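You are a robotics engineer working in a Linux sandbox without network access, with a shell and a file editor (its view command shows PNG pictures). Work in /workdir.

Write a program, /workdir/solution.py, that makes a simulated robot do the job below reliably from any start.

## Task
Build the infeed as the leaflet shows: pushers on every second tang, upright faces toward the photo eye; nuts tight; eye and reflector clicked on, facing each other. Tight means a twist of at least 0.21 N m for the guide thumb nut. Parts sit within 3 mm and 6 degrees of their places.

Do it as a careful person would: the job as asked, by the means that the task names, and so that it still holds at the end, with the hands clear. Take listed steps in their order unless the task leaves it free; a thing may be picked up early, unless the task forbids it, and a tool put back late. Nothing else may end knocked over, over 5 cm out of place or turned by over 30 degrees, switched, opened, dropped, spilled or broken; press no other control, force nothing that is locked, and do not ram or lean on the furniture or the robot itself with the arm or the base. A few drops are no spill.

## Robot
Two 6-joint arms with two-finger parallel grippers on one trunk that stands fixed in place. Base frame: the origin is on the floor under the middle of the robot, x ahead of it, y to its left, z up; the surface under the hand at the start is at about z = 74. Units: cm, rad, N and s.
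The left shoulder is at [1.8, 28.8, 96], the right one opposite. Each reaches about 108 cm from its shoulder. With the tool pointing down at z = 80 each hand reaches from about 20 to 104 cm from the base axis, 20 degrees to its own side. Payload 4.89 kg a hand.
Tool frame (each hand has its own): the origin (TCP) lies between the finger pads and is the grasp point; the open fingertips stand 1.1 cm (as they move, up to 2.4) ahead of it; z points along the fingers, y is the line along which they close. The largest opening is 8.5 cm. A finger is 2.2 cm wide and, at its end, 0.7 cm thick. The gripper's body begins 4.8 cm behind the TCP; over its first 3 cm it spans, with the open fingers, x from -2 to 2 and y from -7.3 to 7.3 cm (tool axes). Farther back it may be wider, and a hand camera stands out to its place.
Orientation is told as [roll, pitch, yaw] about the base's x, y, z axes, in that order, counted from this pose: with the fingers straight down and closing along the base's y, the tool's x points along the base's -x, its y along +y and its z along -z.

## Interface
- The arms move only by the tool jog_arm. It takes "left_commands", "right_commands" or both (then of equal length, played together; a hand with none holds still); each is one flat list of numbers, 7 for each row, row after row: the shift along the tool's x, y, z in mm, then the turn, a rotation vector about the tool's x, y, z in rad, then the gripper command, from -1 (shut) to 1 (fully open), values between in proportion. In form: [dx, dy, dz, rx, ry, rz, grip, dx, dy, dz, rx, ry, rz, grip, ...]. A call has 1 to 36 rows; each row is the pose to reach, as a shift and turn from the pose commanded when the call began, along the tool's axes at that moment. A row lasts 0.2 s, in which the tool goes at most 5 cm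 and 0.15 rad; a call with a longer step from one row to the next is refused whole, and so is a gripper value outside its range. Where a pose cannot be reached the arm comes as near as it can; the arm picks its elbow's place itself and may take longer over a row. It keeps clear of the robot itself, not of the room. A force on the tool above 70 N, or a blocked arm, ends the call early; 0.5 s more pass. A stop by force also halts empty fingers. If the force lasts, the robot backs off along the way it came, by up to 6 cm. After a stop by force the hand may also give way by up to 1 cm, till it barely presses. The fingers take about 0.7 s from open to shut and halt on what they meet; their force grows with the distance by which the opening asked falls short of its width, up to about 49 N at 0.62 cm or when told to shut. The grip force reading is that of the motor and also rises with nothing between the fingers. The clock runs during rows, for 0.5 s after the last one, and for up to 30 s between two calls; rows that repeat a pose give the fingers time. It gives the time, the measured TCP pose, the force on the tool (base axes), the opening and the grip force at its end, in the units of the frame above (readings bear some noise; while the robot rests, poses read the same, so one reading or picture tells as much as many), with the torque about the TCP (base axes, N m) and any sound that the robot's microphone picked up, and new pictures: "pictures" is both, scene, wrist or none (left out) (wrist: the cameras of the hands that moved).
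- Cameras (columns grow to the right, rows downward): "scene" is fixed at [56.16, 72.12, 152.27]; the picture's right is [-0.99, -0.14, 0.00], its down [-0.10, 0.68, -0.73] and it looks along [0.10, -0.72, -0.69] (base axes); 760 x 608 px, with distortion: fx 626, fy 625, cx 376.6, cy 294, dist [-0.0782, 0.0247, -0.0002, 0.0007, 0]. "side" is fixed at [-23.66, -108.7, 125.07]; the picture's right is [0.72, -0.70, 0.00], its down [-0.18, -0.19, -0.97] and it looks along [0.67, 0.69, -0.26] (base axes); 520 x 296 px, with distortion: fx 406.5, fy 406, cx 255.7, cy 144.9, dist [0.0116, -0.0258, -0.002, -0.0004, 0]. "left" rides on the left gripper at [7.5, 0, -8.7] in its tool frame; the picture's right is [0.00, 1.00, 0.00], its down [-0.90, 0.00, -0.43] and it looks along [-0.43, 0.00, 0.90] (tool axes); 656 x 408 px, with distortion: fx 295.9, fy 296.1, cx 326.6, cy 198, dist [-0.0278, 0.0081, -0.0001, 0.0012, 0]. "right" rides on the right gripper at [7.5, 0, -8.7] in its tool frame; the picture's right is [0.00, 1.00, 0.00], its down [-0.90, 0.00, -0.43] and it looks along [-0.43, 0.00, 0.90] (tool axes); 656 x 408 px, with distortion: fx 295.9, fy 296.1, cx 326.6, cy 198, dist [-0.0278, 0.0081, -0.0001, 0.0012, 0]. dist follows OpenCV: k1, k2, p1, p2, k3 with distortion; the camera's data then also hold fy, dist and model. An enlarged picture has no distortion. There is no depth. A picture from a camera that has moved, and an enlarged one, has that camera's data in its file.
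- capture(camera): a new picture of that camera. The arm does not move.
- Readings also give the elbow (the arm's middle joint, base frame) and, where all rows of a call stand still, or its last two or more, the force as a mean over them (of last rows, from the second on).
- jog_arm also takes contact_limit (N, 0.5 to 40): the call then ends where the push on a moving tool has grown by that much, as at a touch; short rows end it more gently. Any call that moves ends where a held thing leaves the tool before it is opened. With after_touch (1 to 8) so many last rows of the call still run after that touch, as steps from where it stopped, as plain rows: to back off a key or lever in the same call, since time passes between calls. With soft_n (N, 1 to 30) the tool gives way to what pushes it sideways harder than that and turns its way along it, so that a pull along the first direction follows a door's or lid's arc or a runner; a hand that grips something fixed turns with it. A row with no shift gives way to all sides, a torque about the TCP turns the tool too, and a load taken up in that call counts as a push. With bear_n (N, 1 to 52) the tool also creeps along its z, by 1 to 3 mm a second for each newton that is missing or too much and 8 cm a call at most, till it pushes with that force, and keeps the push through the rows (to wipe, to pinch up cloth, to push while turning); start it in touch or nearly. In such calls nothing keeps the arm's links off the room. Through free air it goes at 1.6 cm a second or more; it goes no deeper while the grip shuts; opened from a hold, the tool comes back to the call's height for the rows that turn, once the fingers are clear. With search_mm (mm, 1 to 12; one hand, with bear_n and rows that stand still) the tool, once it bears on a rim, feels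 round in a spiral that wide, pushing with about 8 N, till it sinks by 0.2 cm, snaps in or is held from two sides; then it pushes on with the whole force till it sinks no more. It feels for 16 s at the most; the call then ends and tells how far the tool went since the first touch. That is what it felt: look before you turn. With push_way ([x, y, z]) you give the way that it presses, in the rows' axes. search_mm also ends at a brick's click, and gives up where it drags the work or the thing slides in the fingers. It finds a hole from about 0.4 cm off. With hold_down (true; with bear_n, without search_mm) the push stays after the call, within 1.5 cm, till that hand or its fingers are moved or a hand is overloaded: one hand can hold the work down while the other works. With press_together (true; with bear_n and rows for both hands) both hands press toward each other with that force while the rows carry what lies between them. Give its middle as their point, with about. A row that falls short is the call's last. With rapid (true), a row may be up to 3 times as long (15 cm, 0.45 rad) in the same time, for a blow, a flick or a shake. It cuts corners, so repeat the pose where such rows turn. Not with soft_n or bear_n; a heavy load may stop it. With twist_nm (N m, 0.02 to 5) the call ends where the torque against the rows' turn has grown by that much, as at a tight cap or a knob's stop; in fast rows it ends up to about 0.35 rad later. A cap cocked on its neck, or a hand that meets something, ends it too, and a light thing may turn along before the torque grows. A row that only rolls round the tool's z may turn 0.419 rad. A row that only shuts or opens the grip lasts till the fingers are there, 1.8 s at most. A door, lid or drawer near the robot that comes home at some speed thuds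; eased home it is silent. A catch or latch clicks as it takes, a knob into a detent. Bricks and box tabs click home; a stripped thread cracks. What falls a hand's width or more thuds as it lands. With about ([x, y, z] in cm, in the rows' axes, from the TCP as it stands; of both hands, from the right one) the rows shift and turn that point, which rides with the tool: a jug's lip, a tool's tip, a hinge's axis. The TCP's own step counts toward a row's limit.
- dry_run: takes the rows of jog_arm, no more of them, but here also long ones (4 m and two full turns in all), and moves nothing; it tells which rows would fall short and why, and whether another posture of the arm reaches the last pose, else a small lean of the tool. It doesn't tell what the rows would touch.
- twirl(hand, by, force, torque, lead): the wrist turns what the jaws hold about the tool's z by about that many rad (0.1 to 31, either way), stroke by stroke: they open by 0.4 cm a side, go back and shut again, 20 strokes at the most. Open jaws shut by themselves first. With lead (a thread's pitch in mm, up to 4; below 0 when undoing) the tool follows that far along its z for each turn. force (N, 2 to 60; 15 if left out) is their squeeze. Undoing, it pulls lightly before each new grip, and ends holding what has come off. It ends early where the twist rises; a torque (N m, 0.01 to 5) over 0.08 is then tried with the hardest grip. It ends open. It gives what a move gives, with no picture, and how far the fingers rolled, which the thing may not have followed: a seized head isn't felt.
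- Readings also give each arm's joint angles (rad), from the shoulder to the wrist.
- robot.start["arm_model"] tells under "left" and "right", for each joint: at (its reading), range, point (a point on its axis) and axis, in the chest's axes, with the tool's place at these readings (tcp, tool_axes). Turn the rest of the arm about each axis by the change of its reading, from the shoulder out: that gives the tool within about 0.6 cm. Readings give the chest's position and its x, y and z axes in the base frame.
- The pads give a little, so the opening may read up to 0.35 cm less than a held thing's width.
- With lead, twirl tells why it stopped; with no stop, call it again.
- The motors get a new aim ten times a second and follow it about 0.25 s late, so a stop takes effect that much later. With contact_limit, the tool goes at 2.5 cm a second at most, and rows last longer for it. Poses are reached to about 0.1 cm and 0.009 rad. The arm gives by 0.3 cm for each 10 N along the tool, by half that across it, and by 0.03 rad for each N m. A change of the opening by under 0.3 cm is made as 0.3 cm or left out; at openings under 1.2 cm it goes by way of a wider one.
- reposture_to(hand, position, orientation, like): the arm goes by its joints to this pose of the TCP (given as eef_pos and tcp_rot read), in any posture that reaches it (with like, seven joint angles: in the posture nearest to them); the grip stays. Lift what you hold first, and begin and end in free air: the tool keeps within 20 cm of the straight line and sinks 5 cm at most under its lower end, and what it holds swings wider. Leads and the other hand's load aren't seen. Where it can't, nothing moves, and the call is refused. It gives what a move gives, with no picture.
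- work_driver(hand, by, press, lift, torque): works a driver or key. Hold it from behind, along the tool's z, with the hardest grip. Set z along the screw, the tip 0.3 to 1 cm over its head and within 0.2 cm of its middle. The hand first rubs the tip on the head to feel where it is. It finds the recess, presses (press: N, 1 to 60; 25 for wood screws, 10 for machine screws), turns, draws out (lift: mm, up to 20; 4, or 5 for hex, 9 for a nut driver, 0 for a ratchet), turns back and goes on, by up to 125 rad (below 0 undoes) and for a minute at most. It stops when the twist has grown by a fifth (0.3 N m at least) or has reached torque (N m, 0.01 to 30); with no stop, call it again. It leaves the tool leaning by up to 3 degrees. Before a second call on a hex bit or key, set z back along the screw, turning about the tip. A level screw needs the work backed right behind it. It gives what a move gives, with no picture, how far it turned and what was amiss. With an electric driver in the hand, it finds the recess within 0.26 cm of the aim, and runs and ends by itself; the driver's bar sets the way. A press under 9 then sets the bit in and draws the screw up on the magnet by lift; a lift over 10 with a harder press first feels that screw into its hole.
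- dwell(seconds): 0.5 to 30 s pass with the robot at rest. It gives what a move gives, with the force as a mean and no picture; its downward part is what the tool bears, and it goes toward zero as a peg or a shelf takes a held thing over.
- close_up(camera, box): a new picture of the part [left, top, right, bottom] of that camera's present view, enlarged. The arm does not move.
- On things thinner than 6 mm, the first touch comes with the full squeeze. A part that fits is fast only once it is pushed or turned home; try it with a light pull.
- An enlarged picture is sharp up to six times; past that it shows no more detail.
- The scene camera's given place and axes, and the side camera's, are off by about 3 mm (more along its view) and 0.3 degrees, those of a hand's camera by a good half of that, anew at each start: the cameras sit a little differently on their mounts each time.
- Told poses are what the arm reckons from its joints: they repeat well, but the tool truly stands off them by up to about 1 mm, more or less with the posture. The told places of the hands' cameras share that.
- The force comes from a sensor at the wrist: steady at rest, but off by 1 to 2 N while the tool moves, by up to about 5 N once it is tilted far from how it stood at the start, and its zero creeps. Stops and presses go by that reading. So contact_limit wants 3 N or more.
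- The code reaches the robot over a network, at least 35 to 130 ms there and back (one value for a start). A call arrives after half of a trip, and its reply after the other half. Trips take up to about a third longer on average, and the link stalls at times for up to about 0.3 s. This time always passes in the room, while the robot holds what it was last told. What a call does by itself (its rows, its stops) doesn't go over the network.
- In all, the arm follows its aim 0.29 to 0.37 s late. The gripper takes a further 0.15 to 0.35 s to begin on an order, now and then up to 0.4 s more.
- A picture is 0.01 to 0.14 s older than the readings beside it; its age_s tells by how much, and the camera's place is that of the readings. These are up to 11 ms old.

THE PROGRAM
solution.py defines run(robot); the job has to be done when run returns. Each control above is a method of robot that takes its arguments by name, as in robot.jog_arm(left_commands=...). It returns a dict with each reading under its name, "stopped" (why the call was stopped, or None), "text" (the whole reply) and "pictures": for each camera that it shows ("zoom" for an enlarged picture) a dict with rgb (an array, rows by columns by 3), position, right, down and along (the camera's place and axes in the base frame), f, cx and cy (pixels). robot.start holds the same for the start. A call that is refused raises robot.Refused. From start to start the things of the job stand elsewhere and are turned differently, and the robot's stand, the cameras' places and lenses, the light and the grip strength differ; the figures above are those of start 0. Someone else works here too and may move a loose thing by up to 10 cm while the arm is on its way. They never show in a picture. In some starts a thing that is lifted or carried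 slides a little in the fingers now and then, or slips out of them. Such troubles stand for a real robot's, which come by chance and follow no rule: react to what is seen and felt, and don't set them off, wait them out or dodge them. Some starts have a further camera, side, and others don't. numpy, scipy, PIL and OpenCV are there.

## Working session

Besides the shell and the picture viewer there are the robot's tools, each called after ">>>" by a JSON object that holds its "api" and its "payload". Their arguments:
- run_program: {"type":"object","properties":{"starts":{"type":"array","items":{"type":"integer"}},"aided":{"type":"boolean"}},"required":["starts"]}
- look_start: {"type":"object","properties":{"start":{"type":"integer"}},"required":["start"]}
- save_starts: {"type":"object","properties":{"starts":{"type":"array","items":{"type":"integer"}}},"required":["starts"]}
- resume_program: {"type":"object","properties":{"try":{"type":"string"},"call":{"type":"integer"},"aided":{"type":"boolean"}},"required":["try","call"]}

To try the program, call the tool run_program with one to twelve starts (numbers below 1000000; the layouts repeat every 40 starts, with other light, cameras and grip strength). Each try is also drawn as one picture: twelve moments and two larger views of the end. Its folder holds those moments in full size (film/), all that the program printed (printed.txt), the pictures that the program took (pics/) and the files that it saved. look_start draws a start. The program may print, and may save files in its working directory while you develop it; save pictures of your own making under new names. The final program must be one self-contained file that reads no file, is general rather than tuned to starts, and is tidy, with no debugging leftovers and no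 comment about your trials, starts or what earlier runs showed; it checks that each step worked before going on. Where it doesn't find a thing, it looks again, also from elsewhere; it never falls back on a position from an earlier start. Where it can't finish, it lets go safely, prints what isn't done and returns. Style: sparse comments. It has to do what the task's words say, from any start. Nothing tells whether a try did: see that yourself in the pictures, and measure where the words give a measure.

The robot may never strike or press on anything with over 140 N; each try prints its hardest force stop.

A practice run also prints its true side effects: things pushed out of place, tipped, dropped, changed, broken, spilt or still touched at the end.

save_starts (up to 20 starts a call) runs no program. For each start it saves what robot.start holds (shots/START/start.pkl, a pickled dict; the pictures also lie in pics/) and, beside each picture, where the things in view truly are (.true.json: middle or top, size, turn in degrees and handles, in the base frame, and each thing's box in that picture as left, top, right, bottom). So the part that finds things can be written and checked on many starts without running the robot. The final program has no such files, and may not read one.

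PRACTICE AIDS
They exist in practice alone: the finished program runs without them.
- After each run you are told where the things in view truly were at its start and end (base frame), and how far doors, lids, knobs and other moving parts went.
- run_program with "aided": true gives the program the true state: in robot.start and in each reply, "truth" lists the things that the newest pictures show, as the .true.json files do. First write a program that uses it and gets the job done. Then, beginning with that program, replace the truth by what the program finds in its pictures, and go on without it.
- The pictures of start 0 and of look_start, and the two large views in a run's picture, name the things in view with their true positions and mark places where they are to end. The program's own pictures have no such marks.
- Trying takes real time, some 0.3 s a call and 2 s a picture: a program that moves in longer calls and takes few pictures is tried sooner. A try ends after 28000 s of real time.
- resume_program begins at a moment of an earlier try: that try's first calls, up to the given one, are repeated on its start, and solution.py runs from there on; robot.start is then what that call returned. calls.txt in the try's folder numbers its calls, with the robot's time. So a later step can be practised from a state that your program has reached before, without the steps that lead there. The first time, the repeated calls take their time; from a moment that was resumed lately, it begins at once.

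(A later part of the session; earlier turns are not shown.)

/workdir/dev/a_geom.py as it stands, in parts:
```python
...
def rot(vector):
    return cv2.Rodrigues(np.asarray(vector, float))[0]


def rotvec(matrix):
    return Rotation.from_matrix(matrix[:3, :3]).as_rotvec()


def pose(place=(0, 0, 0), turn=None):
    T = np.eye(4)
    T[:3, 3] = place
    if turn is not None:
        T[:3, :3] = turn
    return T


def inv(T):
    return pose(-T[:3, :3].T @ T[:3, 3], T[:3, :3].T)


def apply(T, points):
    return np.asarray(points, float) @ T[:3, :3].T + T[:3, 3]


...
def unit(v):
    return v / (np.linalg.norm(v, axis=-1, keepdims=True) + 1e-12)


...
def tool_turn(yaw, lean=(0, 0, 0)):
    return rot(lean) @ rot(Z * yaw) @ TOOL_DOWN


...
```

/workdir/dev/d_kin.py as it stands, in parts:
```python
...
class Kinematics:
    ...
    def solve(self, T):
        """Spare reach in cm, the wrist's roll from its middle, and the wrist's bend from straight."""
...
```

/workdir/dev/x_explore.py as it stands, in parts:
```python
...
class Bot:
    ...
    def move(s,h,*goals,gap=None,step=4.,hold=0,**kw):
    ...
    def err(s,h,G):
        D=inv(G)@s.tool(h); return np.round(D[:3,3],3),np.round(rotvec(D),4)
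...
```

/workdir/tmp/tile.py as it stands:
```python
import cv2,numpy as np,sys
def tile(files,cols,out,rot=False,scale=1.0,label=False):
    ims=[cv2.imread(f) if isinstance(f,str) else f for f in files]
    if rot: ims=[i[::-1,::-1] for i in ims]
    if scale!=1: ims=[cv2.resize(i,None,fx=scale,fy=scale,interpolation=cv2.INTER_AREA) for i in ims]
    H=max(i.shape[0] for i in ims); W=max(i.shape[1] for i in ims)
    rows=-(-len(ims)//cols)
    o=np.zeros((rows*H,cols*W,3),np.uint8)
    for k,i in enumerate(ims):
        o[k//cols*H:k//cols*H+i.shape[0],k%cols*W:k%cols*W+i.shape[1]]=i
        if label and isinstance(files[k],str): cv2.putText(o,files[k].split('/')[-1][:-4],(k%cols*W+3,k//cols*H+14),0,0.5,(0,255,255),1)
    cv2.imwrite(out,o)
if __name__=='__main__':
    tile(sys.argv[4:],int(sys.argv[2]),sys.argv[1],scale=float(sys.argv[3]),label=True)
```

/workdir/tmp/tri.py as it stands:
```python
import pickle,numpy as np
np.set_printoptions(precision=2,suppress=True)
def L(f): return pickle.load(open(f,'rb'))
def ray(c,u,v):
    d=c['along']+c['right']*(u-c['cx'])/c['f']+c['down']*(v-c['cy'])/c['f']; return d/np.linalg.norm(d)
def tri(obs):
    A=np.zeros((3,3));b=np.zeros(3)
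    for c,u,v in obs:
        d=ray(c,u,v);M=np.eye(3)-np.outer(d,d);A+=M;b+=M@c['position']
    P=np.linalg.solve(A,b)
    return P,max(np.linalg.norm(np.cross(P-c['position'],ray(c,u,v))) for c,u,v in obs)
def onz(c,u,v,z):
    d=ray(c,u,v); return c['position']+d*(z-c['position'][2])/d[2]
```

>>> {"api": "run_program", "payload": {"starts": [0]}}

```text
start 0: the program ran to its end; ended at 104 s after 89 calls; force stops 0; side effects: none; picture: runs/006_start0/film.png
truly, at the start (base frame, cm): chain pusher middle [62.6, -3.7, 76.3], turned 34.0 degrees; chain pusher middle [57.1, 7.7, 76.3], turned 16.0 degrees; chain pusher middle [61.2, -15.4, 76.3], turned 132.0 degrees; chain pusher middle [58.4, -9.0, 76.3], turned 151.0 degrees; wear strip middle [70.2, 20.1, 74.6], turned -11.0 degrees; side guide middle [73.1, -23.5, 75.0], turned 166.0 degrees; wear strip middle [77.7, 31.3, 74.6], turned 173.0 degrees; side guide middle [65.4, -31.5, 75.0], turned -1.0 degrees; guide thumb nut middle [62.5, 1.8, 75.6], turned -24.0 degrees; guide thumb nut middle [91.3, -33.7, 75.6], turned 9.0 degrees; guide thumb nut middle [56.1, -38.4, 75.6], turned 169.0 degrees; guide thumb nut middle [54.0, -22.1, 75.6], turned 52.0 degrees; photo eye middle [73.0, -52.1, 75.2], turned -130.0 degrees; reflector middle [77.5, -41.4, 75.1], turned 175.0 degrees
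truly, at the end (base frame, cm): chain pusher middle [62.6, -3.7, 76.3], turned 34.0 degrees; chain pusher middle [57.1, 7.7, 76.3], turned 16.0 degrees; chain pusher middle [61.2, -15.4, 76.3], turned 132.0 degrees; chain pusher middle [58.4, -9.0, 76.3], turned 151.0 degrees; wear strip middle [70.2, 20.1, 74.6], turned -11.0 degrees; side guide middle [73.1, -23.5, 75.0], turned 166.0 degrees; wear strip middle [77.7, 31.3, 74.6], turned 173.0 degrees; side guide middle [65.4, -31.5, 75.0], turned -1.0 degrees; guide thumb nut middle [62.5, 1.8, 75.6], turned -24.0 degrees; guide thumb nut middle [91.3, -33.7, 75.6], turned 9.0 degrees; guide thumb nut middle [56.1, -38.4, 75.6], turned 169.0 degrees; guide thumb nut middle [54.0, -22.1, 75.6], turned 52.0 degrees; photo eye middle [73.0, -52.1, 75.2], turned -130.0 degrees; reflector middle [77.5, -41.4, 75.1], turned 175.0 degrees
left 0 (array([ 0.02, -0.06,  0.1 ]), array([-0.002,  0.003,  0.001])) (np.float64(9.285597516307604), np.float64(-1.1365085733920697), np.float64(1.0))
  dwell (array([ 0.04, -0.06,  0.1 ]), array([ 0.   ,  0.003, -0.001]))
  again (array([-0.07,  0.05, -0.01]), array([ 0.   ,  0.003, -0.001]))
left 1 (array([-0.02,  0.05,  0.05]), array([0.004, 0.   , 0.001])) (np.float64(9.285597516307604), np.float64(0.4334914266079304), np.float64(1.0))
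  dwell (array([-0.02,  0.05,  0.05]), array([0.004, 0.   , 0.003]))
  again (array([-0.02,  0.05,  0.05]), array([0.004, 0.   , 0.003]))
left 2 (array([ 0.05, -0.01, -0.05]), array([-0.004, -0.002, -0.004])) (np.float64(9.285597516307604), np.float64(2.0034914266079307), np.float64(1.0))
  dwell (array([ 0.05, -0.01, -0.06]), array([-0.003, -0.002, -0.002]))
  again (array([-0.08,  0.  , -0.06]), array([ 0.005, -0.004, -0.003]))
left 3 (array([-0.062,  0.082, -0.02 ]), array([ 0.   ,  0.006, -0.   ])) (np.float64(9.285597516307604), np.float64(-2.5665085733920696), np.float64(1.0))
  dwell (array([-0.048,  0.054,  0.01 ]), array([ 0.   ,  0.006, -0.   ]))
  again (array([0.095, 0.044, 0.02 ]), array([-0.   , -0.004, -0.   ]))
right 0 (array([ 0.06, -0.15,  0.04]), array([ 0.005, -0.003, -0.006])) (np.float64(12.552003106623644), np.float64(-1.927781617178142), np.float64(1.0))
  dwell (array([ 0.01, -0.16,  0.02]), array([ 0.002, -0.002, -0.008]))
  again (array([0.05, 0.01, 0.03]), array([ 0.002, -0.002,  0.001]))
right 1 (array([ 0.01,  0.  , -0.01]), array([-0.003, -0.   ,  0.005])) (np.float64(12.552003106623644), np.float64(-0.35778161717814194), np.float64(1.0))
  dwell (array([ 0.01,  0.  , -0.01]), array([-0.003, -0.   ,  0.005]))
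  again (array([ 0.02,  0.  , -0.01]), array([-0.004,  0.   , -0.004]))
right 2 (array([ 0.05,  0.03, -0.03]), array([ 0.002, -0.002,  0.001])) (np.float64(12.552003106623644), np.float64(1.2122183828218582), np.float64(1.0))
  dwell (array([ 0.06,  0.02, -0.01]), array([ 0.   , -0.002,  0.002]))
  again (array([-0.05, -0.08,  0.02]), array([0.002, 0.007, 0.003]))
right 3 (array([-0.02 , -0.009, -0.04 ]), array([0.002, 0.002, 0.003])) (np.float64(12.552003106623644), np.float64(2.742218382821858), np.float64(1.0))
  dwell (array([-0.01,  0.01, -0.01]), array([0.002, 0.002, 0.004]))
  again (array([-0.01,  0.01, -0.01]), array([ 0.002,  0.002, -0.005]))
54.177096128463745
8.5 8.53 0.0
3 3.04 0.1
0 0.0 35.6
3 2.99 0.1
79.74512124061584
```

```bash
cd /workdir; cat > tmp/show.py <<'E'
import sys,pickle,cv2
sys.path.insert(0,'/workdir/tmp')
from tile import tile
d=pickle.load(open(sys.argv[1],'rb'))
ims=[]
for k in sys.argv[4:]:
    im=d[k]['rgb'][:,:,::-1].copy(); cv2.putText(im,k,(3,14),0,0.5,(0,255,255),1); ims.append(im)
tile(ims,int(sys.argv[2]),'/workdir/tmp/a.png',scale=float(sys.argv[3]))
E
python3 tmp/show.py runs/006_start0/data.pkl 3 1 side00 side01 side10 grip0 gripz1 gripz2 grip3 own1 right_w2
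```

```text
(no output)
```

View /workdir/tmp/a.png

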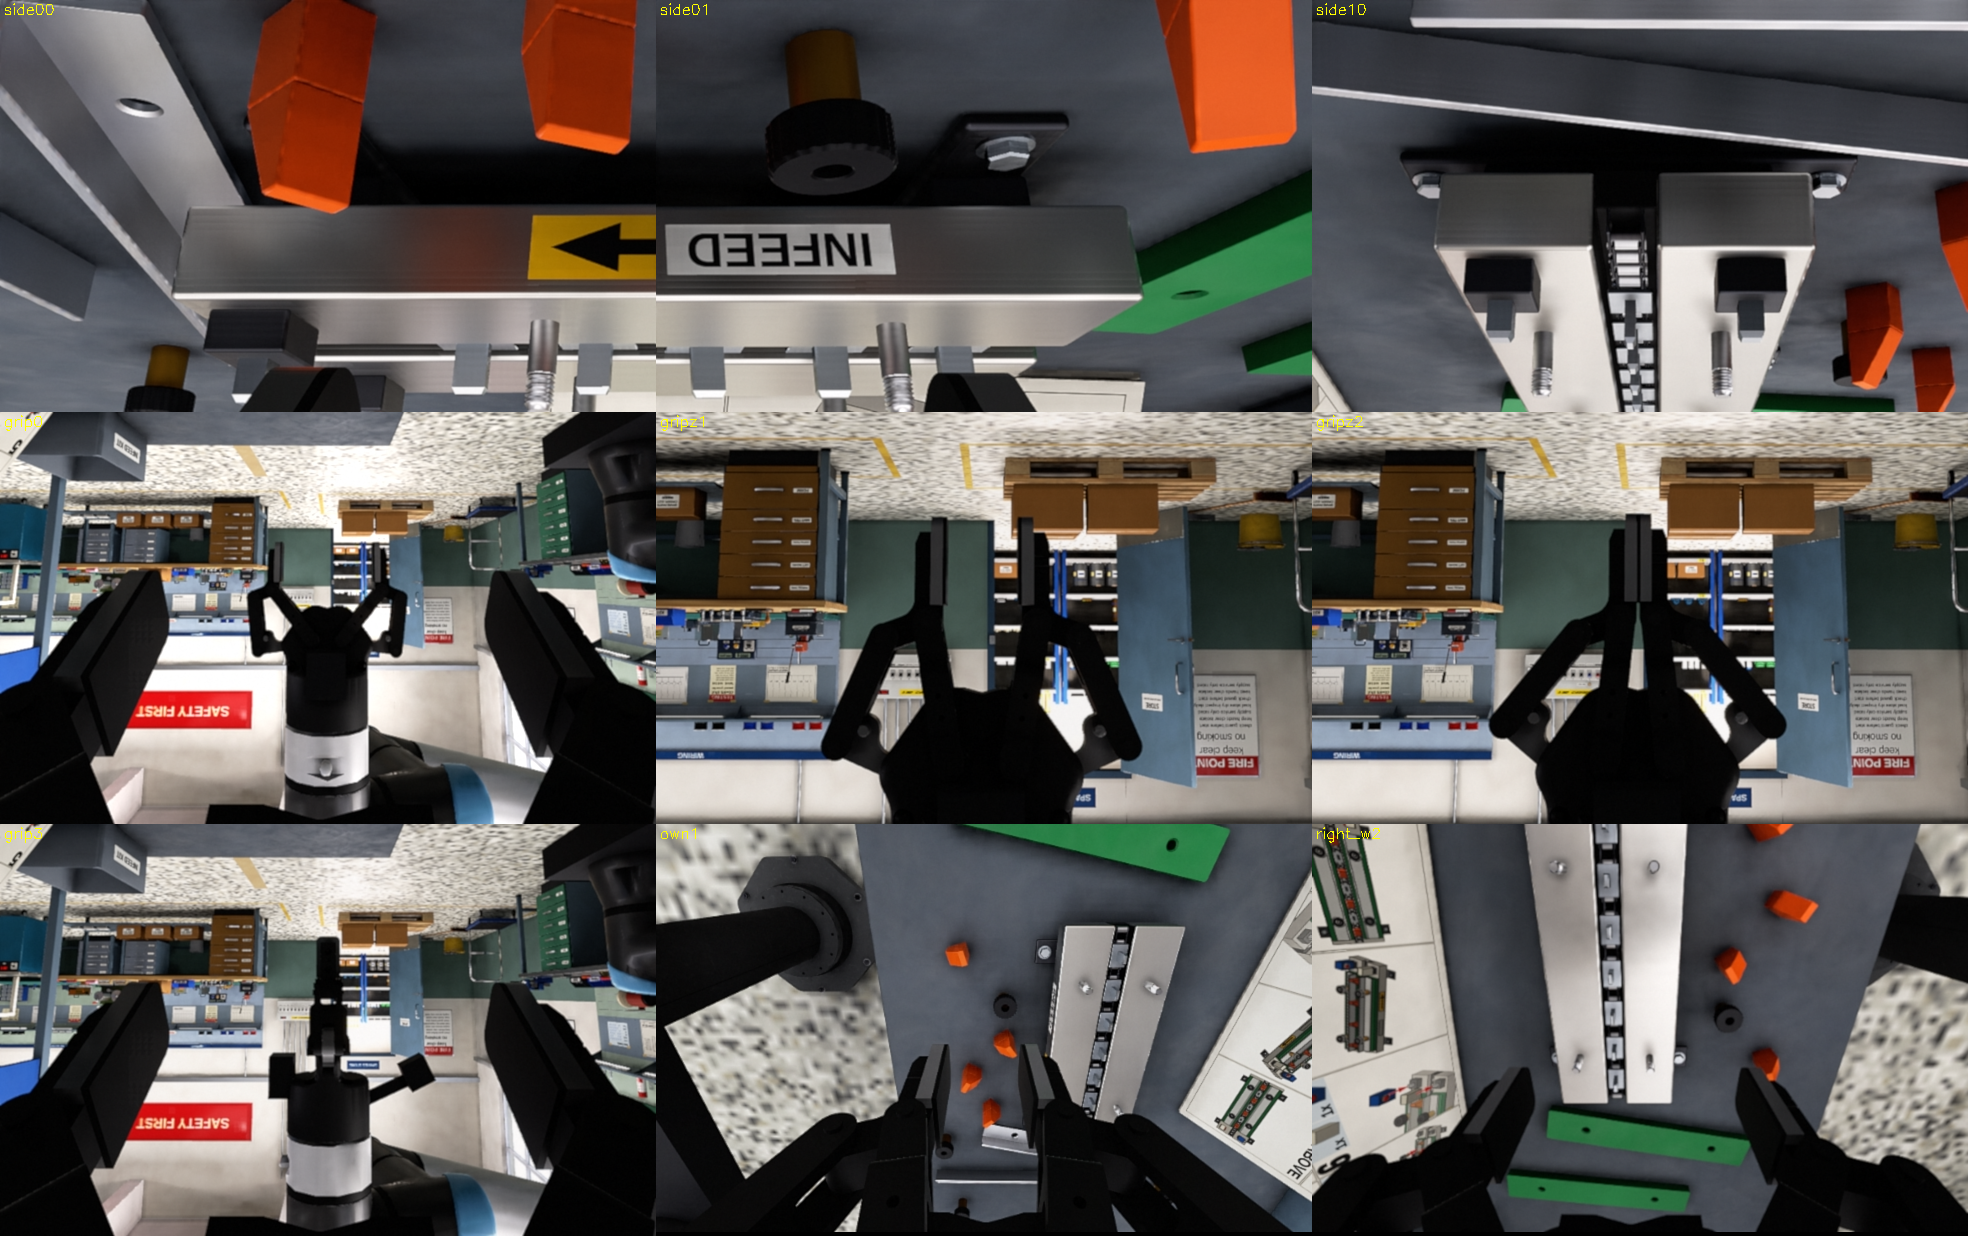

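```bash
cd /workdir; cat > tmp/g.py <<'E'
exec(open('dev/a_geom.py').read())
import sys; sys.path.insert(0,'tmp')
from tri import *
d=L('runs/006_start0/data.pkl')
def intool(k,u,v,ax,off=0):
    c=d[k]; Ti=inv(c['tools']['left']); o=apply(Ti,c['position']); r=Ti[:3,:3]@ray(c,u,v)
    return o+r*(off-o[ax])/r[ax]
for p in [(947,517),(932,517),(917,536),(917,600),(903,612),(875,624),(822,745),(880,775),(947,604)]: print('g3',intool('gripz1',p[0]-656,p[1]-412,0))
for p in [(1638,514),(1626,514),(1611,535),(1609,600),(1598,612),(1565,626),(1489,725),(1537,770)]: print('g0',intool('gripz2',p[0]-1312,p[1]-412,0))
for p in [(280,541),(268,550),(250,596),(252,655),(287,700),(286,780)]: print('g8',intool('grip0',p[0],p[1]-412,0))
for p in [(318,938),(338,938),(312,1005),(347,1005),(271,1053),(269,1095),(295,1075),(415,1055),(435,1078),(410,1093),(288,1140),(370,1140)]: print('side',intool('grip3',p[0],p[1]-824,1))
def onx(k,u,v,ax,val):
    c=d[k]; r=ray(c,u,v); return c['position']+r*(val-c['position'][ax])/r[ax]
print(onx('side01',1138-656,297,0,67.6),onx('side01',1127-656,208,0,67.6),onx('side00',175,296,0,67.6),onx('side00',188,208,0,67.6))
print('foot',onx('side01',1067-656,115,2,74),onx('side01',958-656,115,2,74))
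print('end',[onx('side10',u-1312,v,1,-21.2) for u,v in [(1441,176),(1436,245),(1592,176),(1592,245),(1660,176),(1813,245)]])
E
python3 tmp/g.py
cat dev/a_geom.py dev/d_kin.py dev/x_explore.py > solution.py; cat >> solution.py <<'E'
def run(robot):
    b=Bot(robot)
    h='left'
    G=pose([73,0,90],tool_turn(0))
    b.move(h,G)
    def raw(row,n=1):
        b.last=robot.jog_arm(left_commands=(list(row)+[1.])*n)
        return b.err(h,G)
    for name,ax,st in (('x',0,0.3),('y',1,0.3),('z',2,0.3),('rz',5,0.002)):
        out=[];js=[]
        for s in [1]*12+[-1]*12:
            row=[0.]*6; row[ax]=s*st
            e=raw(row); out.append(np.r_[e[0]*10,e[1]*1000]); js.append(b.last['left_joint angles'])
        out=np.array(out)
        print(name)
        for k in range(6): print('  ',k,' '.join('%.1f'%v if k<3 else '%.0f'%v for v in out[:,k]))
    # same goal reached from different sides, commanded pose tracked
    rng=np.random.default_rng(0)
    for k in range(10):
        d=rng.normal(size=3)*15; w=rng.normal(size=3)*0.03
        b.last=robot.jog_arm(left_commands=[*d,*w,1.,0,0,0,0,0,0,1.]); print(b.err(h,G))
E
```

```text
g3 [0.   1.65 2.28]
g3 [0.   2.3  2.28]
g3 [0.   2.94 1.45]
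g3 [ 0.    2.91 -1.3 ]
g3 [ 0.    3.5  -1.81]
g3 [ 0.    4.68 -2.31]
g3 [ 0.    6.79 -7.3 ]
g3 [ 0.    4.35 -8.51]
g3 [ 0.    1.62 -1.46]
g0 [0.   0.18 2.32]
g0 [0.   0.7  2.32]
g0 [0.   1.35 1.4 ]
g0 [ 0.    1.42 -1.39]
g0 [ 0.    1.88 -1.89]
g0 [ 0.    3.28 -2.49]
g0 [ 0.    6.41 -6.58]
g0 [ 0.    4.36 -8.4 ]
g8 [0.   4.64 1.06]
g8 [0.   5.77 0.2 ]
g8 [ 0.    7.36 -4.11]
g8 [ 0.    7.   -9.42]
g8 [  0.     3.72 -13.32]
g8 [  0.     3.69 -19.96]
side [-1.08  0.    2.29]
side [0.84 0.   2.29]
side [-1.62  0.   -4.03]
side [ 1.66  0.   -4.04]
side [-5.38  0.   -8.35]
side [ -5.48   0.   -12.02]
side [ -3.14   0.   -10.3 ]
side [ 7.91  0.   -8.58]
side [  9.68   0.   -10.62]
side [  7.34   0.   -11.91]
side [ -3.7    0.   -15.84]
side [  3.63   0.   -15.88]
[67.6  10.48 78.67] [67.6  10.67 76.23] [ 67.6  -20.92  78.61] [ 67.6  -21.04  76.18]
foot [66.56  9.04 74.  ] [66.53  6.17 74.  ]
end [array([ 80.07, -21.2 ,  76.09]), array([ 80.03, -21.2 ,  78.45]), array([ 75.23, -21.2 ,  76.09]), array([ 75.17, -21.2 ,  78.45]), array([ 73.05, -21.2 ,  76.09]), array([ 68.28, -21.2 ,  78.46])]
```

>>> {"api": "run_program", "payload": {"starts": [0]}}

```text
start 0: the program ran to its end; ended at 113 s after 107 calls; force stops 0; side effects: none; picture: runs/007_start0/film.png
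truly, at the start (base frame, cm): chain pusher middle [62.6, -3.7, 76.3], turned 34.0 degrees; chain pusher middle [57.1, 7.7, 76.3], turned 16.0 degrees; chain pusher middle [61.2, -15.4, 76.3], turned 132.0 degrees; chain pusher middle [58.4, -9.0, 76.3], turned 151.0 degrees; wear strip middle [70.2, 20.1, 74.6], turned -11.0 degrees; side guide middle [73.1, -23.5, 75.0], turned 166.0 degrees; wear strip middle [77.7, 31.3, 74.6], turned 173.0 degrees; side guide middle [65.4, -31.5, 75.0], turned -1.0 degrees; guide thumb nut middle [62.5, 1.8, 75.6], turned -24.0 degrees; guide thumb nut middle [91.3, -33.7, 75.6], turned 9.0 degrees; guide thumb nut middle [56.1, -38.4, 75.6], turned 169.0 degrees; guide thumb nut middle [54.0, -22.1, 75.6], turned 52.0 degrees; photo eye middle [73.0, -52.1, 75.2], turned -130.0 degrees; reflector middle [77.5, -41.4, 75.1], turned 175.0 degrees
truly, at the end (base frame, cm): chain pusher middle [62.6, -3.7, 76.3], turned 34.0 degrees; chain pusher middle [57.1, 7.7, 76.3], turned 16.0 degrees; chain pusher middle [61.2, -15.4, 76.3], turned 132.0 degrees; chain pusher middle [58.4, -9.0, 76.3], turned 151.0 degrees; wear strip middle [70.2, 20.1, 74.6], turned -11.0 degrees; side guide middle [73.1, -23.5, 75.0], turned 166.0 degrees; wear strip middle [77.7, 31.3, 74.6], turned 173.0 degrees; side guide middle [65.4, -31.5, 75.0], turned -1.0 degrees; guide thumb nut middle [62.5, 1.8, 75.6], turned -24.0 degrees; guide thumb nut middle [91.3, -33.7, 75.6], turned 9.0 degrees; guide thumb nut middle [56.1, -38.4, 75.6], turned 169.0 degrees; guide thumb nut middle [54.0, -22.1, 75.6], turned 52.0 degrees; photo eye middle [73.0, -52.1, 75.2], turned -130.0 degrees; reflector middle [77.5, -41.4, 75.1], turned 175.0 degrees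; leaflet middle [102.1, 3.0, 87.3], turned -98.0 degrees
.3 0.3
   1 0.2 0.2 0.2 -0.1 -0.1 0.0 -0.2 -0.2 -0.2 -0.2 -0.3 -0.3 -0.3 -0.3 -0.2 -0.2 -0.2 -0.2 -0.1 -0.1 -0.1 -0.1 -0.1 -0.1
   2 0.0 0.0 0.0 0.2 0.2 0.2 0.3 0.2 0.3 0.3 0.3 0.3 0.3 0.3 0.2 0.3 0.2 0.2 0.2 0.2 0.2 0.2 0.2 0.2
   3 0 0 0 0 0 0 0 0 0 0 0 0 0 0 0 0 0 0 0 0 0 0 0 0
   4 0 0 0 0 0 0 0 0 0 0 0 0 0 0 0 0 0 0 0 0 0 0 0 0
   5 2 2 2 0 0 0 0 0 0 0 0 0 0 0 0 0 0 0 0 0 0 0 0 0
y
   0 0.3 0.3 0.4 0.4 0.4 0.0 0.0 0.0 0.0 0.0 0.1 0.1 0.1 0.1 0.3 0.3 0.3 0.0 0.0 -0.1 -0.2 -0.2 -0.2 -0.2
   1 -0.1 -0.1 1.0 1.0 1.0 1.7 1.6 2.6 2.5 2.5 3.4 3.4 3.4 3.4 2.6 2.6 2.6 1.6 1.6 1.6 0.6 0.5 0.5 0.5
   2 0.2 0.2 0.0 0.0 0.0 0.1 0.0 0.1 0.0 0.1 0.0 -0.1 -0.1 -0.1 -0.2 -0.2 -0.2 -0.2 -0.2 -0.2 0.1 0.1 0.1 0.1
   3 0 0 0 0 0 0 0 0 0 0 0 0 0 0 0 0 0 0 0 0 0 0 0 0
   4 0 0 0 0 0 0 0 0 0 0 0 0 0 0 0 0 0 0 0 0 0 0 0 0
   5 0 0 0 0 0 0 0 0 0 0 0 0 0 0 0 0 0 0 0 0 0 0 0 0
z
   0 -0.2 -0.2 -0.4 -0.4 -0.4 -0.3 -0.3 -0.3 -0.3 -0.3 -0.3 -0.3 -0.3 -0.3 -0.3 -0.3 -0.2 -0.2 -0.2 -0.3 -0.3 -0.3 -0.3 -0.2
   1 0.5 0.5 0.8 0.8 0.8 0.6 0.6 0.6 0.5 0.5 0.5 0.3 0.3 0.5 0.5 0.5 0.5 0.5 0.5 0.4 0.3 0.3 0.4 0.5
   2 0.1 0.1 0.9 0.9 0.9 1.8 1.8 1.8 2.8 2.8 2.8 3.8 3.8 2.8 2.8 2.8 1.8 1.8 1.8 0.8 0.7 0.7 0.7 -0.2
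   3 0 0 0 0 0 0 0 0 0 0 0 0 0 0 0 0 0 0 0 0 0 0 0 0
   4 0 0 0 0 0 0 0 0 0 0 0 0 0 0 0 0 0 0 0 0 0 0 0 0
   5 0 0 0 0 0 0 0 0 0 0 0 0 0 0 0 0 0 0 0 0 0 0 0 0
rz
   0 -0.2 -0.2 -0.2 -0.2 -0.2 -0.2 -0.2 -0.2 -0.2 -0.2 -0.2 -0.2 -0.2 -0.2 -0.2 -0.2 -0.2 -0.2 -0.2 -0.2 -0.2 -0.2 -0.2 -0.2
   1 0.4 0.4 0.4 0.4 0.4 0.4 0.4 0.4 0.4 0.4 0.4 0.4 0.4 0.4 0.4 0.4 0.4 0.4 0.4 0.4 0.4 0.4 0.4 0.4
   2 -0.3 -0.3 -0.3 -0.3 -0.3 -0.3 -0.3 -0.3 -0.3 -0.3 -0.3 -0.3 -0.3 -0.3 -0.3 -0.3 -0.3 -0.3 -0.3 -0.3 -0.3 -0.3 -0.3 -0.3
   3 0 0 0 0 0 0 0 0 0 0 0 0 0 0 0 0 0 0 0 0 0 0 0 0
   4 0 0 0 0 0 0 0 0 0 0 0 0 0 0 0 0 0 0 0 0 0 0 0 0
   5 0 0 0 11 9 9 9 19 17 17 17 17 17 17 17 17 17 9 9 9 9 9 0 0
(array([ 0.03,  0.02, -0.01]), array([ 0.002, -0.002,  0.002]))
(array([0.04, 0.  , 0.01]), array([-0.002, -0.   ,  0.002]))
(array([-0.02,  0.  , -0.01]), array([-0.   , -0.002, -0.004]))
(array([ 0.01,  0.01, -0.04]), array([ 0.005, -0.002,  0.002]))
(array([-0.02, -0.02, -0.02]), array([-0.002, -0.   ,  0.002]))
(array([-0.02, -0.03, -0.04]), array([0.004, 0.   , 0.004]))
(array([ 0.  , -0.01, -0.04]), array([0.004, 0.   , 0.004]))
(array([-0.03,  0.02,  0.02]), array([-0.002,  0.002,  0.   ]))
(array([-0.01,  0.02,  0.01]), array([0., 0., 0.]))
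(array([-0.01,  0.06,  0.  ]), array([ 0.003, -0.002,  0.002]))
```

```bash
cd /workdir; cat > dev/b_shape.py <<'E'
# ---------------------------------------------------------------- shapes

class Shape:
    """Convex prisms with points sampled along their edges."""

    def __init__(self, spacing):
        self.spacing = spacing
        self.planes, self.boxes, self.solids, self.samples = [], [], [], []

    def edge(self, a, b, face, other, weight, outline_only=False):
        count = int(np.linalg.norm(b - a) / self.spacing + 0.637) or 1
        for t in (np.arange(count) + 0.5) / count:
            self.samples.append([*(a + t * (b - a)), *unit(b - a), *face, *other, weight, outline_only])

    def prism(self, outline, low, high, frame=np.eye(4), weight=1.0, smooth=False, open_foot=False):
        outline = np.asarray(outline, float)
        foot, top = (apply(frame, np.c_[outline, np.full(len(outline), z)]) for z in (low, high))
        up = frame[:3, 2]
        sides = unit(np.cross(np.roll(foot, -1, 0) - foot, up))
        for i in range(len(outline) if weight else 0):
            self.edge(top[i - 1], top[i], up, sides[i - 1], weight)
            self.edge(foot[i], top[i], sides[i - 1], sides[i], weight, smooth)
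            if not open_foot:
                self.edge(foot[i - 1], foot[i], -up, sides[i - 1], weight)
        normals = np.vstack([sides, up, -up])
        self.planes.append(np.c_[normals, np.sum(normals * np.vstack([foot, top[0], foot[0]]), 1)])
        self.solids.append(np.vstack([foot, top]))
        least, most = np.r_[outline.min(0), low], np.r_[outline.max(0), high]
        self.boxes.append((frame @ pose((least + most) / 2), (most - least) / 2))
        return self

    def box(self, xs, ys, zs, **options):
        (x0, x1), (y0, y1) = sorted(xs), sorted(ys)
        return self.prism([(x0, y0), (x1, y0), (x1, y1), (x0, y1)], *zs, **options)

    def rod(self, x, y, radius, zs, sides=24, **options):
        turns = np.arange(sides) * 2 * np.pi / sides
        return self.prism(np.c_[np.cos(turns), np.sin(turns)] * radius + [x, y], *zs, smooth=True, **options)

    def mark(self, corners, normal, weight=1.0):
        corners = np.asarray(corners, float)
        for a, b in zip(np.roll(corners, 1, 0), corners):
            self.edge(a, b, normal, normal, weight)
        return self

    def ring(self, centre, radius, normal=Z, weight=1.0):
        turns = np.arange(24) * np.pi / 12
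        return self.mark(np.c_[np.cos(turns), np.sin(turns), 0 * turns] * radius + centre, normal, weight)

    def done(self):
        table = np.array(self.samples).reshape(-1, 14)
        self.points, self.tangents, self.faces, self.others = (table[:, i:i + 3] for i in (0, 3, 6, 9))
        self.weights, self.outline_only = table[:, 12], table[:, 13] > 0
        self.corners = np.vstack(self.solids)
        self.middle = (self.corners.min(0) + self.corners.max(0)) / 2
        self.radius = np.linalg.norm(self.corners - self.middle, axis=1).max()
        self.frames = np.array([frame for frame, _ in self.boxes])
        self.halves = np.array([half for _, half in self.boxes])
        return self

    def hides(self, T, eye, points, grow=0.0):
        """Which of the points this shape, standing at T, hides from the eye."""
        eye, points = apply(inv(T), eye), apply(inv(T), points)
        hidden = np.zeros(len(points), bool)
        rays = points - eye
        near = np.linalg.norm(np.cross(unit(rays), self.middle - eye), axis=1) < self.radius + 2 * abs(grow)
        if near.any():
            for planes in self.planes:
                rate = rays[near] @ planes[:, :3].T
                t = (planes[:, 3] + grow - planes[:, :3] @ eye) / np.where(rate == 0, 1e-12, rate)
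                enter = np.maximum(np.where(rate < 0, t, -np.inf).max(1), 0)
                leave = np.minimum(np.where(rate >= 0, t, np.inf).min(1), 1)
                hidden[near] |= enter < leave
        return hidden


E
cat > dev/e_fit.py <<'E'
# ---------------------------------------------------------------- fitting shapes to pictures

class View:
    """A picture with its camera, and what the grippers may hide in it."""

    def __init__(self, picture, correction=np.eye(4), blockers=()):
        self.rgb = picture["rgb"].astype(np.float32)
        axes = np.column_stack([picture["right"], picture["down"], picture["along"]])
        self.told = pose(picture["position"], Rotation.from_matrix(axes).as_matrix())
        self.T = self.told @ correction
        self.focal = np.array([picture["f"], picture.get("fy", picture["f"])])
        self.centre = np.array([picture["cx"], picture["cy"]])
        self.dist = np.array(picture.get("dist", np.zeros(5)), float)
        self.size = np.array(self.rgb.shape[1::-1])
        self.blockers = list(blockers)

    def pixels(self, local):
        x, y = np.moveaxis(local[..., :2] / np.maximum(local[..., 2:], 0.05), -1, 0)
        k1, k2, p1, p2, k3 = self.dist
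        r2 = np.minimum(x * x + y * y, 4.0)
        gain = 1 + r2 * (k1 + r2 * (k2 + r2 * k3))
        bent = [x * gain + 2 * p1 * x * y + p2 * (r2 + 2 * x * x), y * gain + p1 * (r2 + 2 * y * y) + 2 * p2 * x * y]
        return np.stack(bent, -1) * self.focal + self.centre

    def project(self, points):
        return self.pixels(apply(inv(self.T), points))

    def ground(self, pixels, height):
        """Where the rays through these pixels meet a level plane."""
        lens = np.array([[self.focal[0], 0, self.centre[0]], [0, self.focal[1], self.centre[1]], [0, 0, 1]])
        flat = cv2.undistortPoints(np.asarray(pixels, float).reshape(-1, 1, 2), lens, self.dist)[:, 0]
        rays = np.c_[flat, np.ones(len(flat))] @ self.T[:3, :3].T
        return self.T[:3, 3] + rays * (height - self.T[2, 3]) / np.minimum(rays[:, 2:], -1e-3)

    def sample(self, pixels, image=None):
        pixels = np.asarray(pixels, np.float32)
        return cv2.remap(self.rgb if image is None else image, pixels[..., 0], pixels[..., 1], cv2.INTER_LINEAR,
                         borderMode=cv2.BORDER_REPLICATE)

    def sees(self, points, others=(), margin=3):
        pixels = self.project(points)
        seen = np.all((pixels > margin) & (pixels < self.size - 1 - margin), -1)
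        for shape, T in [*self.blockers, *others]:
            if seen.any():
                seen[seen] = ~shape.hides(T, self.T[:3, 3], points[seen], 0.06)
        return seen


class Edges:
    """The contrast across each visible edge point of a shape, out to `reach` on either side."""

    def __init__(self, view, shape, T, reach, others=()):
        self.view = view
        eye = apply(inv(T), view.T[:3, 3])
        sight = unit(eye - shape.points)
        facing = np.sum(sight * shape.faces, 1), np.sum(sight * shape.others, 1)
        most, least = np.maximum(*facing), np.minimum(*facing)
        keep = np.where(shape.outline_only, (most > 0) & (least <= 0), most > 0.03)
        keep &= np.abs(np.sum(sight * shape.tangents, 1)) < 0.95
        lifted = apply(T, shape.points + 0.08 * unit(shape.faces + shape.others))
        keep[keep] = view.sees(lifted[keep], others)
        keep[keep] = ~shape.hides(T, view.T[:3, 3], lifted[keep])
        self.count = int(keep.sum())
        if not self.count:
            return
        self.points, self.weights = shape.points[keep], shape.weights[keep]
        local = apply(inv(view.T) @ T, self.points)
        self.scale = view.focal[0] / np.median(local[:, 2])
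        self.start = view.pixels(local)
        along = unit(view.project(apply(T, self.points + 0.01 * shape.tangents[keep])) - self.start)
        self.across = along[:, ::-1] * [1, -1]
        self.span = int(reach * self.scale) + 4
        steps = np.arange(-self.span - 1, self.span + 2)
        line = self.start[:, None] + steps[:, None] * self.across[:, None]
        profile = sum(view.sample(line + s * along[:, None]) for s in (-2, -1, 0, 1, 2)) / 5
        profile = ndimage.gaussian_filter1d(profile, 0.7, axis=1, mode="nearest")
        self.slope = np.linalg.norm(profile[:, 2:] - profile[:, :-2], axis=2)
        contrast = self.slope / (np.linalg.norm(profile[:, 1:-1], axis=2) + 50)
        peak = self.slope >= ndimage.maximum_filter1d(self.slope, 3, axis=1)
        peak[:, [0, -1]] = False
        self.strength = peak * contrast ** 2 / (contrast ** 2 + 0.07 ** 2)

    def offsets(self, T, camera=None):
        moved = self.view.pixels(apply(inv(self.view.T if camera is None else camera) @ T, self.points))
        return np.sum((moved - self.start) * self.across, 1)

    def nearest(self, expected, width):
        """Sub-pixel offset and weight of the best edge near each expected offset."""
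        steps = np.arange(-self.span, self.span + 1)
        merit = self.strength * np.sqrt(self.slope) * np.exp(-0.5 * ((steps - expected[:, None]) / width) ** 2)
        rows, best = np.arange(self.count), np.clip(merit.argmax(1), 1, 2 * self.span - 1)
        a, b, c = (self.slope[rows, best + i] for i in (-1, 0, 1))
        fine = np.clip(0.5 * (c - a) / np.maximum(2 * b - a - c, 1e-6), -0.5, 0.5)
        return steps[best] + fine, self.strength[rows, best] * self.weights


def robust_solve(groups, predict, prior, widths=(0.06, 0.04, 0.03)):
    """Parameters that bring predict(edges, parameters) onto the edges found; `prior` holds their spreads."""
    values = np.zeros(len(prior))
    step = np.eye(len(prior)) * 1e-4
    for width in widths:
        found = [g.nearest(predict(g, values), max(width * g.scale, 1.0)) for g in groups]
        for _ in range(3):
            normal = np.diag(1 / np.square(prior))
            pull = -normal @ values
            for g, (target, weight) in zip(groups, found):
                now = predict(g, values)
                slopes = np.stack([predict(g, values + s) - now for s in step], 1) / 1e-4
                spread = max(width * g.scale / 2, 0.5)
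                weight = weight / (1 + ((target - now) / spread) ** 2) / (4 * spread ** 2)
                normal += slopes.T @ (slopes * weight[:, None])
                pull += slopes.T @ (weight * (target - now))
            values = values + np.linalg.solve(normal, pull)
    return values


def agreement(groups, T):
    """Share of the visible edge points that lie on an edge of the picture."""
    hit = total = 0.0
    for g in groups:
        now = g.offsets(T)
        width = max(0.04 * g.scale, 1.0)
        target, weight = g.nearest(now, width)
        hit += np.sum(weight * np.exp(-0.5 * ((target - now) / width) ** 2))
        total += g.weights.sum()
    return hit / max(total, 1e-9)


def fit(views, shape, T, freedom, others=(), frame=None):
    """Moves a shape from T onto its edges in the views. Gives the pose, the agreement and the number of points.

    `freedom` is how far it may shift along and turn about the axes of `frame` (level, at its middle, if left out).
    """
    freedom = np.asarray(freedom, float)
    free = np.flatnonzero(freedom)
    frame = pose(apply(T, shape.middle)) if frame is None else frame
    lever = np.where(free < 3, 1.0, shape.radius)

    def moved(T, values):
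        twist = np.zeros(6)
        twist[free] = values
        return frame @ pose(twist[:3], rot(twist[3:])) @ inv(frame) @ T

    def look(T, reach):
        return [g for g in (Edges(view, shape, T, reach, others) for view in views) if g.count]

    span = freedom[free] * lever
    for _ in range(2):
        groups = look(T, np.linalg.norm(span))
        if not groups:
            return T, 0.0, 0
        pitch = max(np.sort(span)[-3:].max() / 7, 0.03)
        axes = [np.arange(-int(s / pitch), int(s / pitch) + 1) * pitch for s in span]
        grid = np.stack(np.meshgrid(*axes), -1).reshape(-1, len(free)) / lever
        score = -0.01 * np.linalg.norm(grid / freedom[free], axis=1) * sum(g.weights.sum() for g in groups)
        for g in groups:
            slopes = np.stack([g.offsets(moved(T, s)) for s in np.eye(len(free)) * 1e-3], 1) / 1e-3
            blur = max(0.6 * pitch * g.scale, 0.8)
            soft = np.minimum(ndimage.gaussian_filter1d(g.strength, blur, axis=1) * blur * 2.5,
                              ndimage.maximum_filter1d(g.strength, 2 * int(2 * blur) + 1, axis=1))
            index = np.clip(np.rint(grid @ slopes.T).astype(int) + g.span, 0, 2 * g.span)
            score += soft[np.arange(g.count), index] @ g.weights
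        T = moved(T, grid[score.argmax()])
        if pitch < 0.07:
            break
        span = np.minimum(span, 1.5 * pitch)
    groups = look(T, 0.15)
    if not groups:
        return T, 0.0, 0
    T = moved(T, robust_solve(groups, lambda g, values: g.offsets(moved(T, values)), freedom[free] / 2))
    return T, agreement(groups, T), sum(g.count for g in groups)


E
cat > tmp/dims.py <<'E'
exec(''.join(open('dev/'+f).read() for f in ('a_geom.py','b_shape.py','e_fit.py')))
import pickle,sys
sys.path.insert(0,'tmp')
from tile import tile
np.set_printoptions(precision=3,suppress=True,linewidth=150)
def gripper(gap):
    tip=np.sqrt(5.75**2-(gap/2-0.565)**2)-3.3
    s=Shape(1)
    for k in (1,-1):
        s.box((-1.1,1.1),(k*gap/2,k*(gap/2+0.75)),(tip-1,tip),weight=0)
        s.box((-1.1,1.1),(k*gap/2,k*(gap/2+1.45)),(tip-4,tip-0.7),weight=0)
        s.box((-1.9,1.9),(k*max(gap/2-1,0.1),k*(gap/2+3.3)),(-6,tip-3.9),weight=0)
    s.box((-2,2),(-7.3,7.3),(-8,-4.8),weight=0)
    return s.done()
def draw(view,shape,T,groups=None):
    im=view.rgb[:,:,::-1].astype(np.uint8).copy()
    g=Edges(view,shape,T,0.1)
    if g.count:
        for p in g.start: cv2.circle(im,tuple(np.rint(p*8).astype(int)),6,(0,255,0),-1,cv2.LINE_AA,3)
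    return im
def dimfit(build,P,freeP,views,T,freeT,cams,rounds=(0.25,0.15,0.1,0.06,0.05),camprior=(0.3,0.3,0.3,0.01,0.01,0.01)):
    """views: list of (view,camkey)"""
    keys=sorted({k for _,k in views}); cams={k:cams.get(k,np.eye(4)) for k in keys}
    for w in rounds:
        sh=build(P); dP=[(build({**P,n:P[n]+1e-4}).points-sh.points)/1e-4 for n in freeP]
        groups=[]
        for v,k in views:
            v.T=v.told@cams[k]; g=Edges(v,sh,T,2*w)
            if g.count:
                idx=[np.argmin(np.abs(sh.points-p).sum(1)) for p in g.points]
                g.key=keys.index(k); g.p0=g.points.copy(); g.dP=np.array([d[idx] for d in dP]).reshape(len(freeP),-1,3) if freeP else np.zeros((0,g.count,3)); groups.append(g)
        n=len(freeP)
        def TT(x): return pose(T[:3,3]+x[n:n+3],rot(x[n+3:n+6])@T[:3,:3])
        def pred(g,x):
            g.points=g.p0+np.tensordot(x[:n],g.dP,1); c=x[n+6+6*g.key:n+12+6*g.key]
            return g.offsets(TT(x),g.view.T@pose(c[:3],rot(c[3:])))
        x=robust_solve(groups,pred,np.r_[[0.3]*n,np.maximum(freeT,1e-7),list(camprior)*len(keys)],(w,w*0.7))
        for i,nm in enumerate(freeP): P[nm]+=x[i]
        T=TT(x)
        for i,k in enumerate(keys): c=x[n+6+6*i:n+12+6*i]; cams[k]=cams[k]@pose(c[:3],rot(c[3:]))
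    for v,k in views: v.T=v.told@cams[k]
    sh=build(P)
    print({k:round(float(v),3) for k,v in P.items()}); print('T',T[:3,3],np.degrees(rotvec(T)))
    for k in keys: print(k,cams[k][:3,3],np.degrees(rotvec(cams[k])))
    print('agree',np.array([agreement([g],T) for g in (Edges(v,sh,T,0.1) for v,_ in views) if g.count]).round(2))
    return P,T,cams
def conv(P):
    s=Shape(0.25)
    for k in (1,-1):
        s.box((P['u0'],P['u1']),(k*P['vi'],k*P['vo']),(P['zb'],0),weight=0.2)
        s.box((P['pu']-P['bu'],P['pu']+P['bu']),(k*(P['pv']-P['bv']),k*(P['pv']+P['bv'])),(0,P['bz']))
        s.box((P['pu']-P['gu'],P['pu']+P['gu']),(k*(P['pv']-P['gv']),k*(P['pv']+P['gv'])),(P['bz'],P['gz']),weight=0)
        a,b=P['gtu'],P['gtv']
        s.mark([(P['pu']+i*a,k*P['pv']+j*b,P['gtz']) for i,j in((1,1),(-1,1),(-1,-1),(1,-1))],Z,2)
        for j in (1,-1):
            s.rod(j*P['su'],k*P['sv'],P['sr'],(0,P['sz']-0.15),weight=0,sides=12)
            s.ring((j*P['su'],k*P['sv'],P['sz']),P['str'],weight=1)
    for i in range(-3,4):
        c=i*P['pitch']+P['tu0']
        s.box((c-P['plu'],c+P['plu']),(-P['plv'],P['plv']),(P['plz']-0.01,P['plz']),open_foot=True)
        s.box((c-P['tu'],c+P['tu']),(-P['tv'],P['tv']),(P['plz'],P['tz']),weight=0.5)
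        s.mark([(c+i*P['ttu'],j*P['ttv'],P['ttz']) for i,j in((1,1),(-1,1),(-1,-1),(1,-1))],Z,1)
    return s.done()
if __name__=='__main__':
    d=pickle.load(open('runs/006_start0/data.pkl','rb'))
    views=[(View(p,blockers=[(gripper(8.53),p['tools'][p['hand']])]),p['hand']) for k,p in d.items() if '_z' in k or k in('side00','side01','side10')]
    for k in range(4):
        views.append((View(pickle.load(open(f'runs/005_start0/convs{k}.pkl','rb'))),'left'))
    P=dict(u0=-14.5,u1=18,vi=1.1,vo=6.0,zb=-2.4,pu=16.3,pv=4.0,bu=1.1,bv=1.1,bz=1.3,gu=.45,gv=.45,gz=2.4,gtu=.3,gtv=.3,gtz=2.6,su=8.55,sv=3.55,sr=.4,sz=2.6,str=.3,pitch=3.81,tu0=0,plu=1.2,plv=.8,plz=-.2,tu=.55,tv=.2,tz=1.2,ttu=.42,ttv=.1,ttz=1.35)
    T=pose([73.65,-3.16,78.15],rot(-Z*np.pi/2))
    P,T,cams=dimfit(conv,P,[],views,T,[.3,.3,0,0,0,.02],{},rounds=(.3,.2))
    P,T,cams=dimfit(conv,P,[k for k in P if k not in('gu','gv','gz','sr')],views,T,[.3,.3,0,0,0,.02],cams,rounds=(.15,.1,.07,.05,.04))
    pickle.dump((P,T,cams),open('tmp/convfit.pkl','wb'))
    sh=conv(P)
    tile([draw(views[i][0],sh,T) for i in (3,4,6,19,24,26,27,28,30)],3,'tmp/a.png')
E
time python3 tmp/dims.py
```

```text
{'u0': -14.5, 'u1': 18.0, 'vi': 1.1, 'vo': 6.0, 'zb': -2.4, 'pu': 16.3, 'pv': 4.0, 'bu': 1.1, 'bv': 1.1, 'bz': 1.3, 'gu': 0.45, 'gv': 0.45, 'gz': 2.4, 'gtu': 0.3, 'gtv': 0.3, 'gtz': 2.6, 'su': 8.55, 'sv': 3.55, 'sr': 0.4, 'sz': 2.6, 'str': 0.3, 'pitch': 3.81, 'tu0': 0.0, 'plu': 1.2, 'plv': 0.8, 'plz': -0.2, 'tu': 0.55, 'tv': 0.2, 'tz': 1.2, 'ttu': 0.42, 'ttv': 0.1, 'ttz': 1.35}
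T [73.884 -3.228 78.15 ] [  0.     -0.    -89.904]
left [ 0.031 -0.202  0.07 ] [-0.854 -0.168 -0.335]
right [-0.076  0.137  0.078] [0.495 0.354 0.345]
agree [0.28 0.33 0.3  0.59 0.64 0.5  0.35 0.37 0.51 0.3  0.33 0.28 0.49 0.53 0.28 0.36 0.34 0.21 0.35 0.35 0.25 0.64 0.59 0.36 0.31 0.17 0.29 0.43 0.54
 0.58 0.51]
{'u0': -14.205, 'u1': 17.613, 'vi': 1.011, 'vo': 5.87, 'zb': -2.458, 'pu': 15.944, 'pv': 3.934, 'bu': 1.053, 'bv': 1.063, 'bz': 1.226, 'gu': 0.45, 'gv': 0.45, 'gz': 2.4, 'gtu': 0.3, 'gtv': 0.302, 'gtz': 2.461, 'su': 8.369, 'sv': 3.444, 'sr': 0.4, 'sz': 2.582, 'str': 0.302, 'pitch': 3.746, 'tu0': 0.008, 'plu': 1.168, 'plv': 0.782, 'plz': -0.201, 'tu': 0.496, 'tv': 0.2, 'tz': 1.2, 'ttu': 0.399, 'ttv': 0.104, 'ttz': 1.401}
T [73.962 -3.288 78.15 ] [  0.      0.    -89.953]
left [-0.083  0.119  0.695] [-0.248 -0.093 -0.164]
right [ 0.244 -0.205  0.511] [ 0.037 -0.083  0.02 ]
agree [0.82 0.83 0.84 0.77 0.78 0.71 0.81 0.81 0.73 0.83 0.83 0.73 0.76 0.8  0.74 0.76 0.74 0.66 0.85 0.84 0.75 0.84 0.81 0.78 0.6  0.53 0.62 0.72 0.76
 0.75 0.58]
real	0m17.578s
user	0m22.253s
sys	0m0.252s
```

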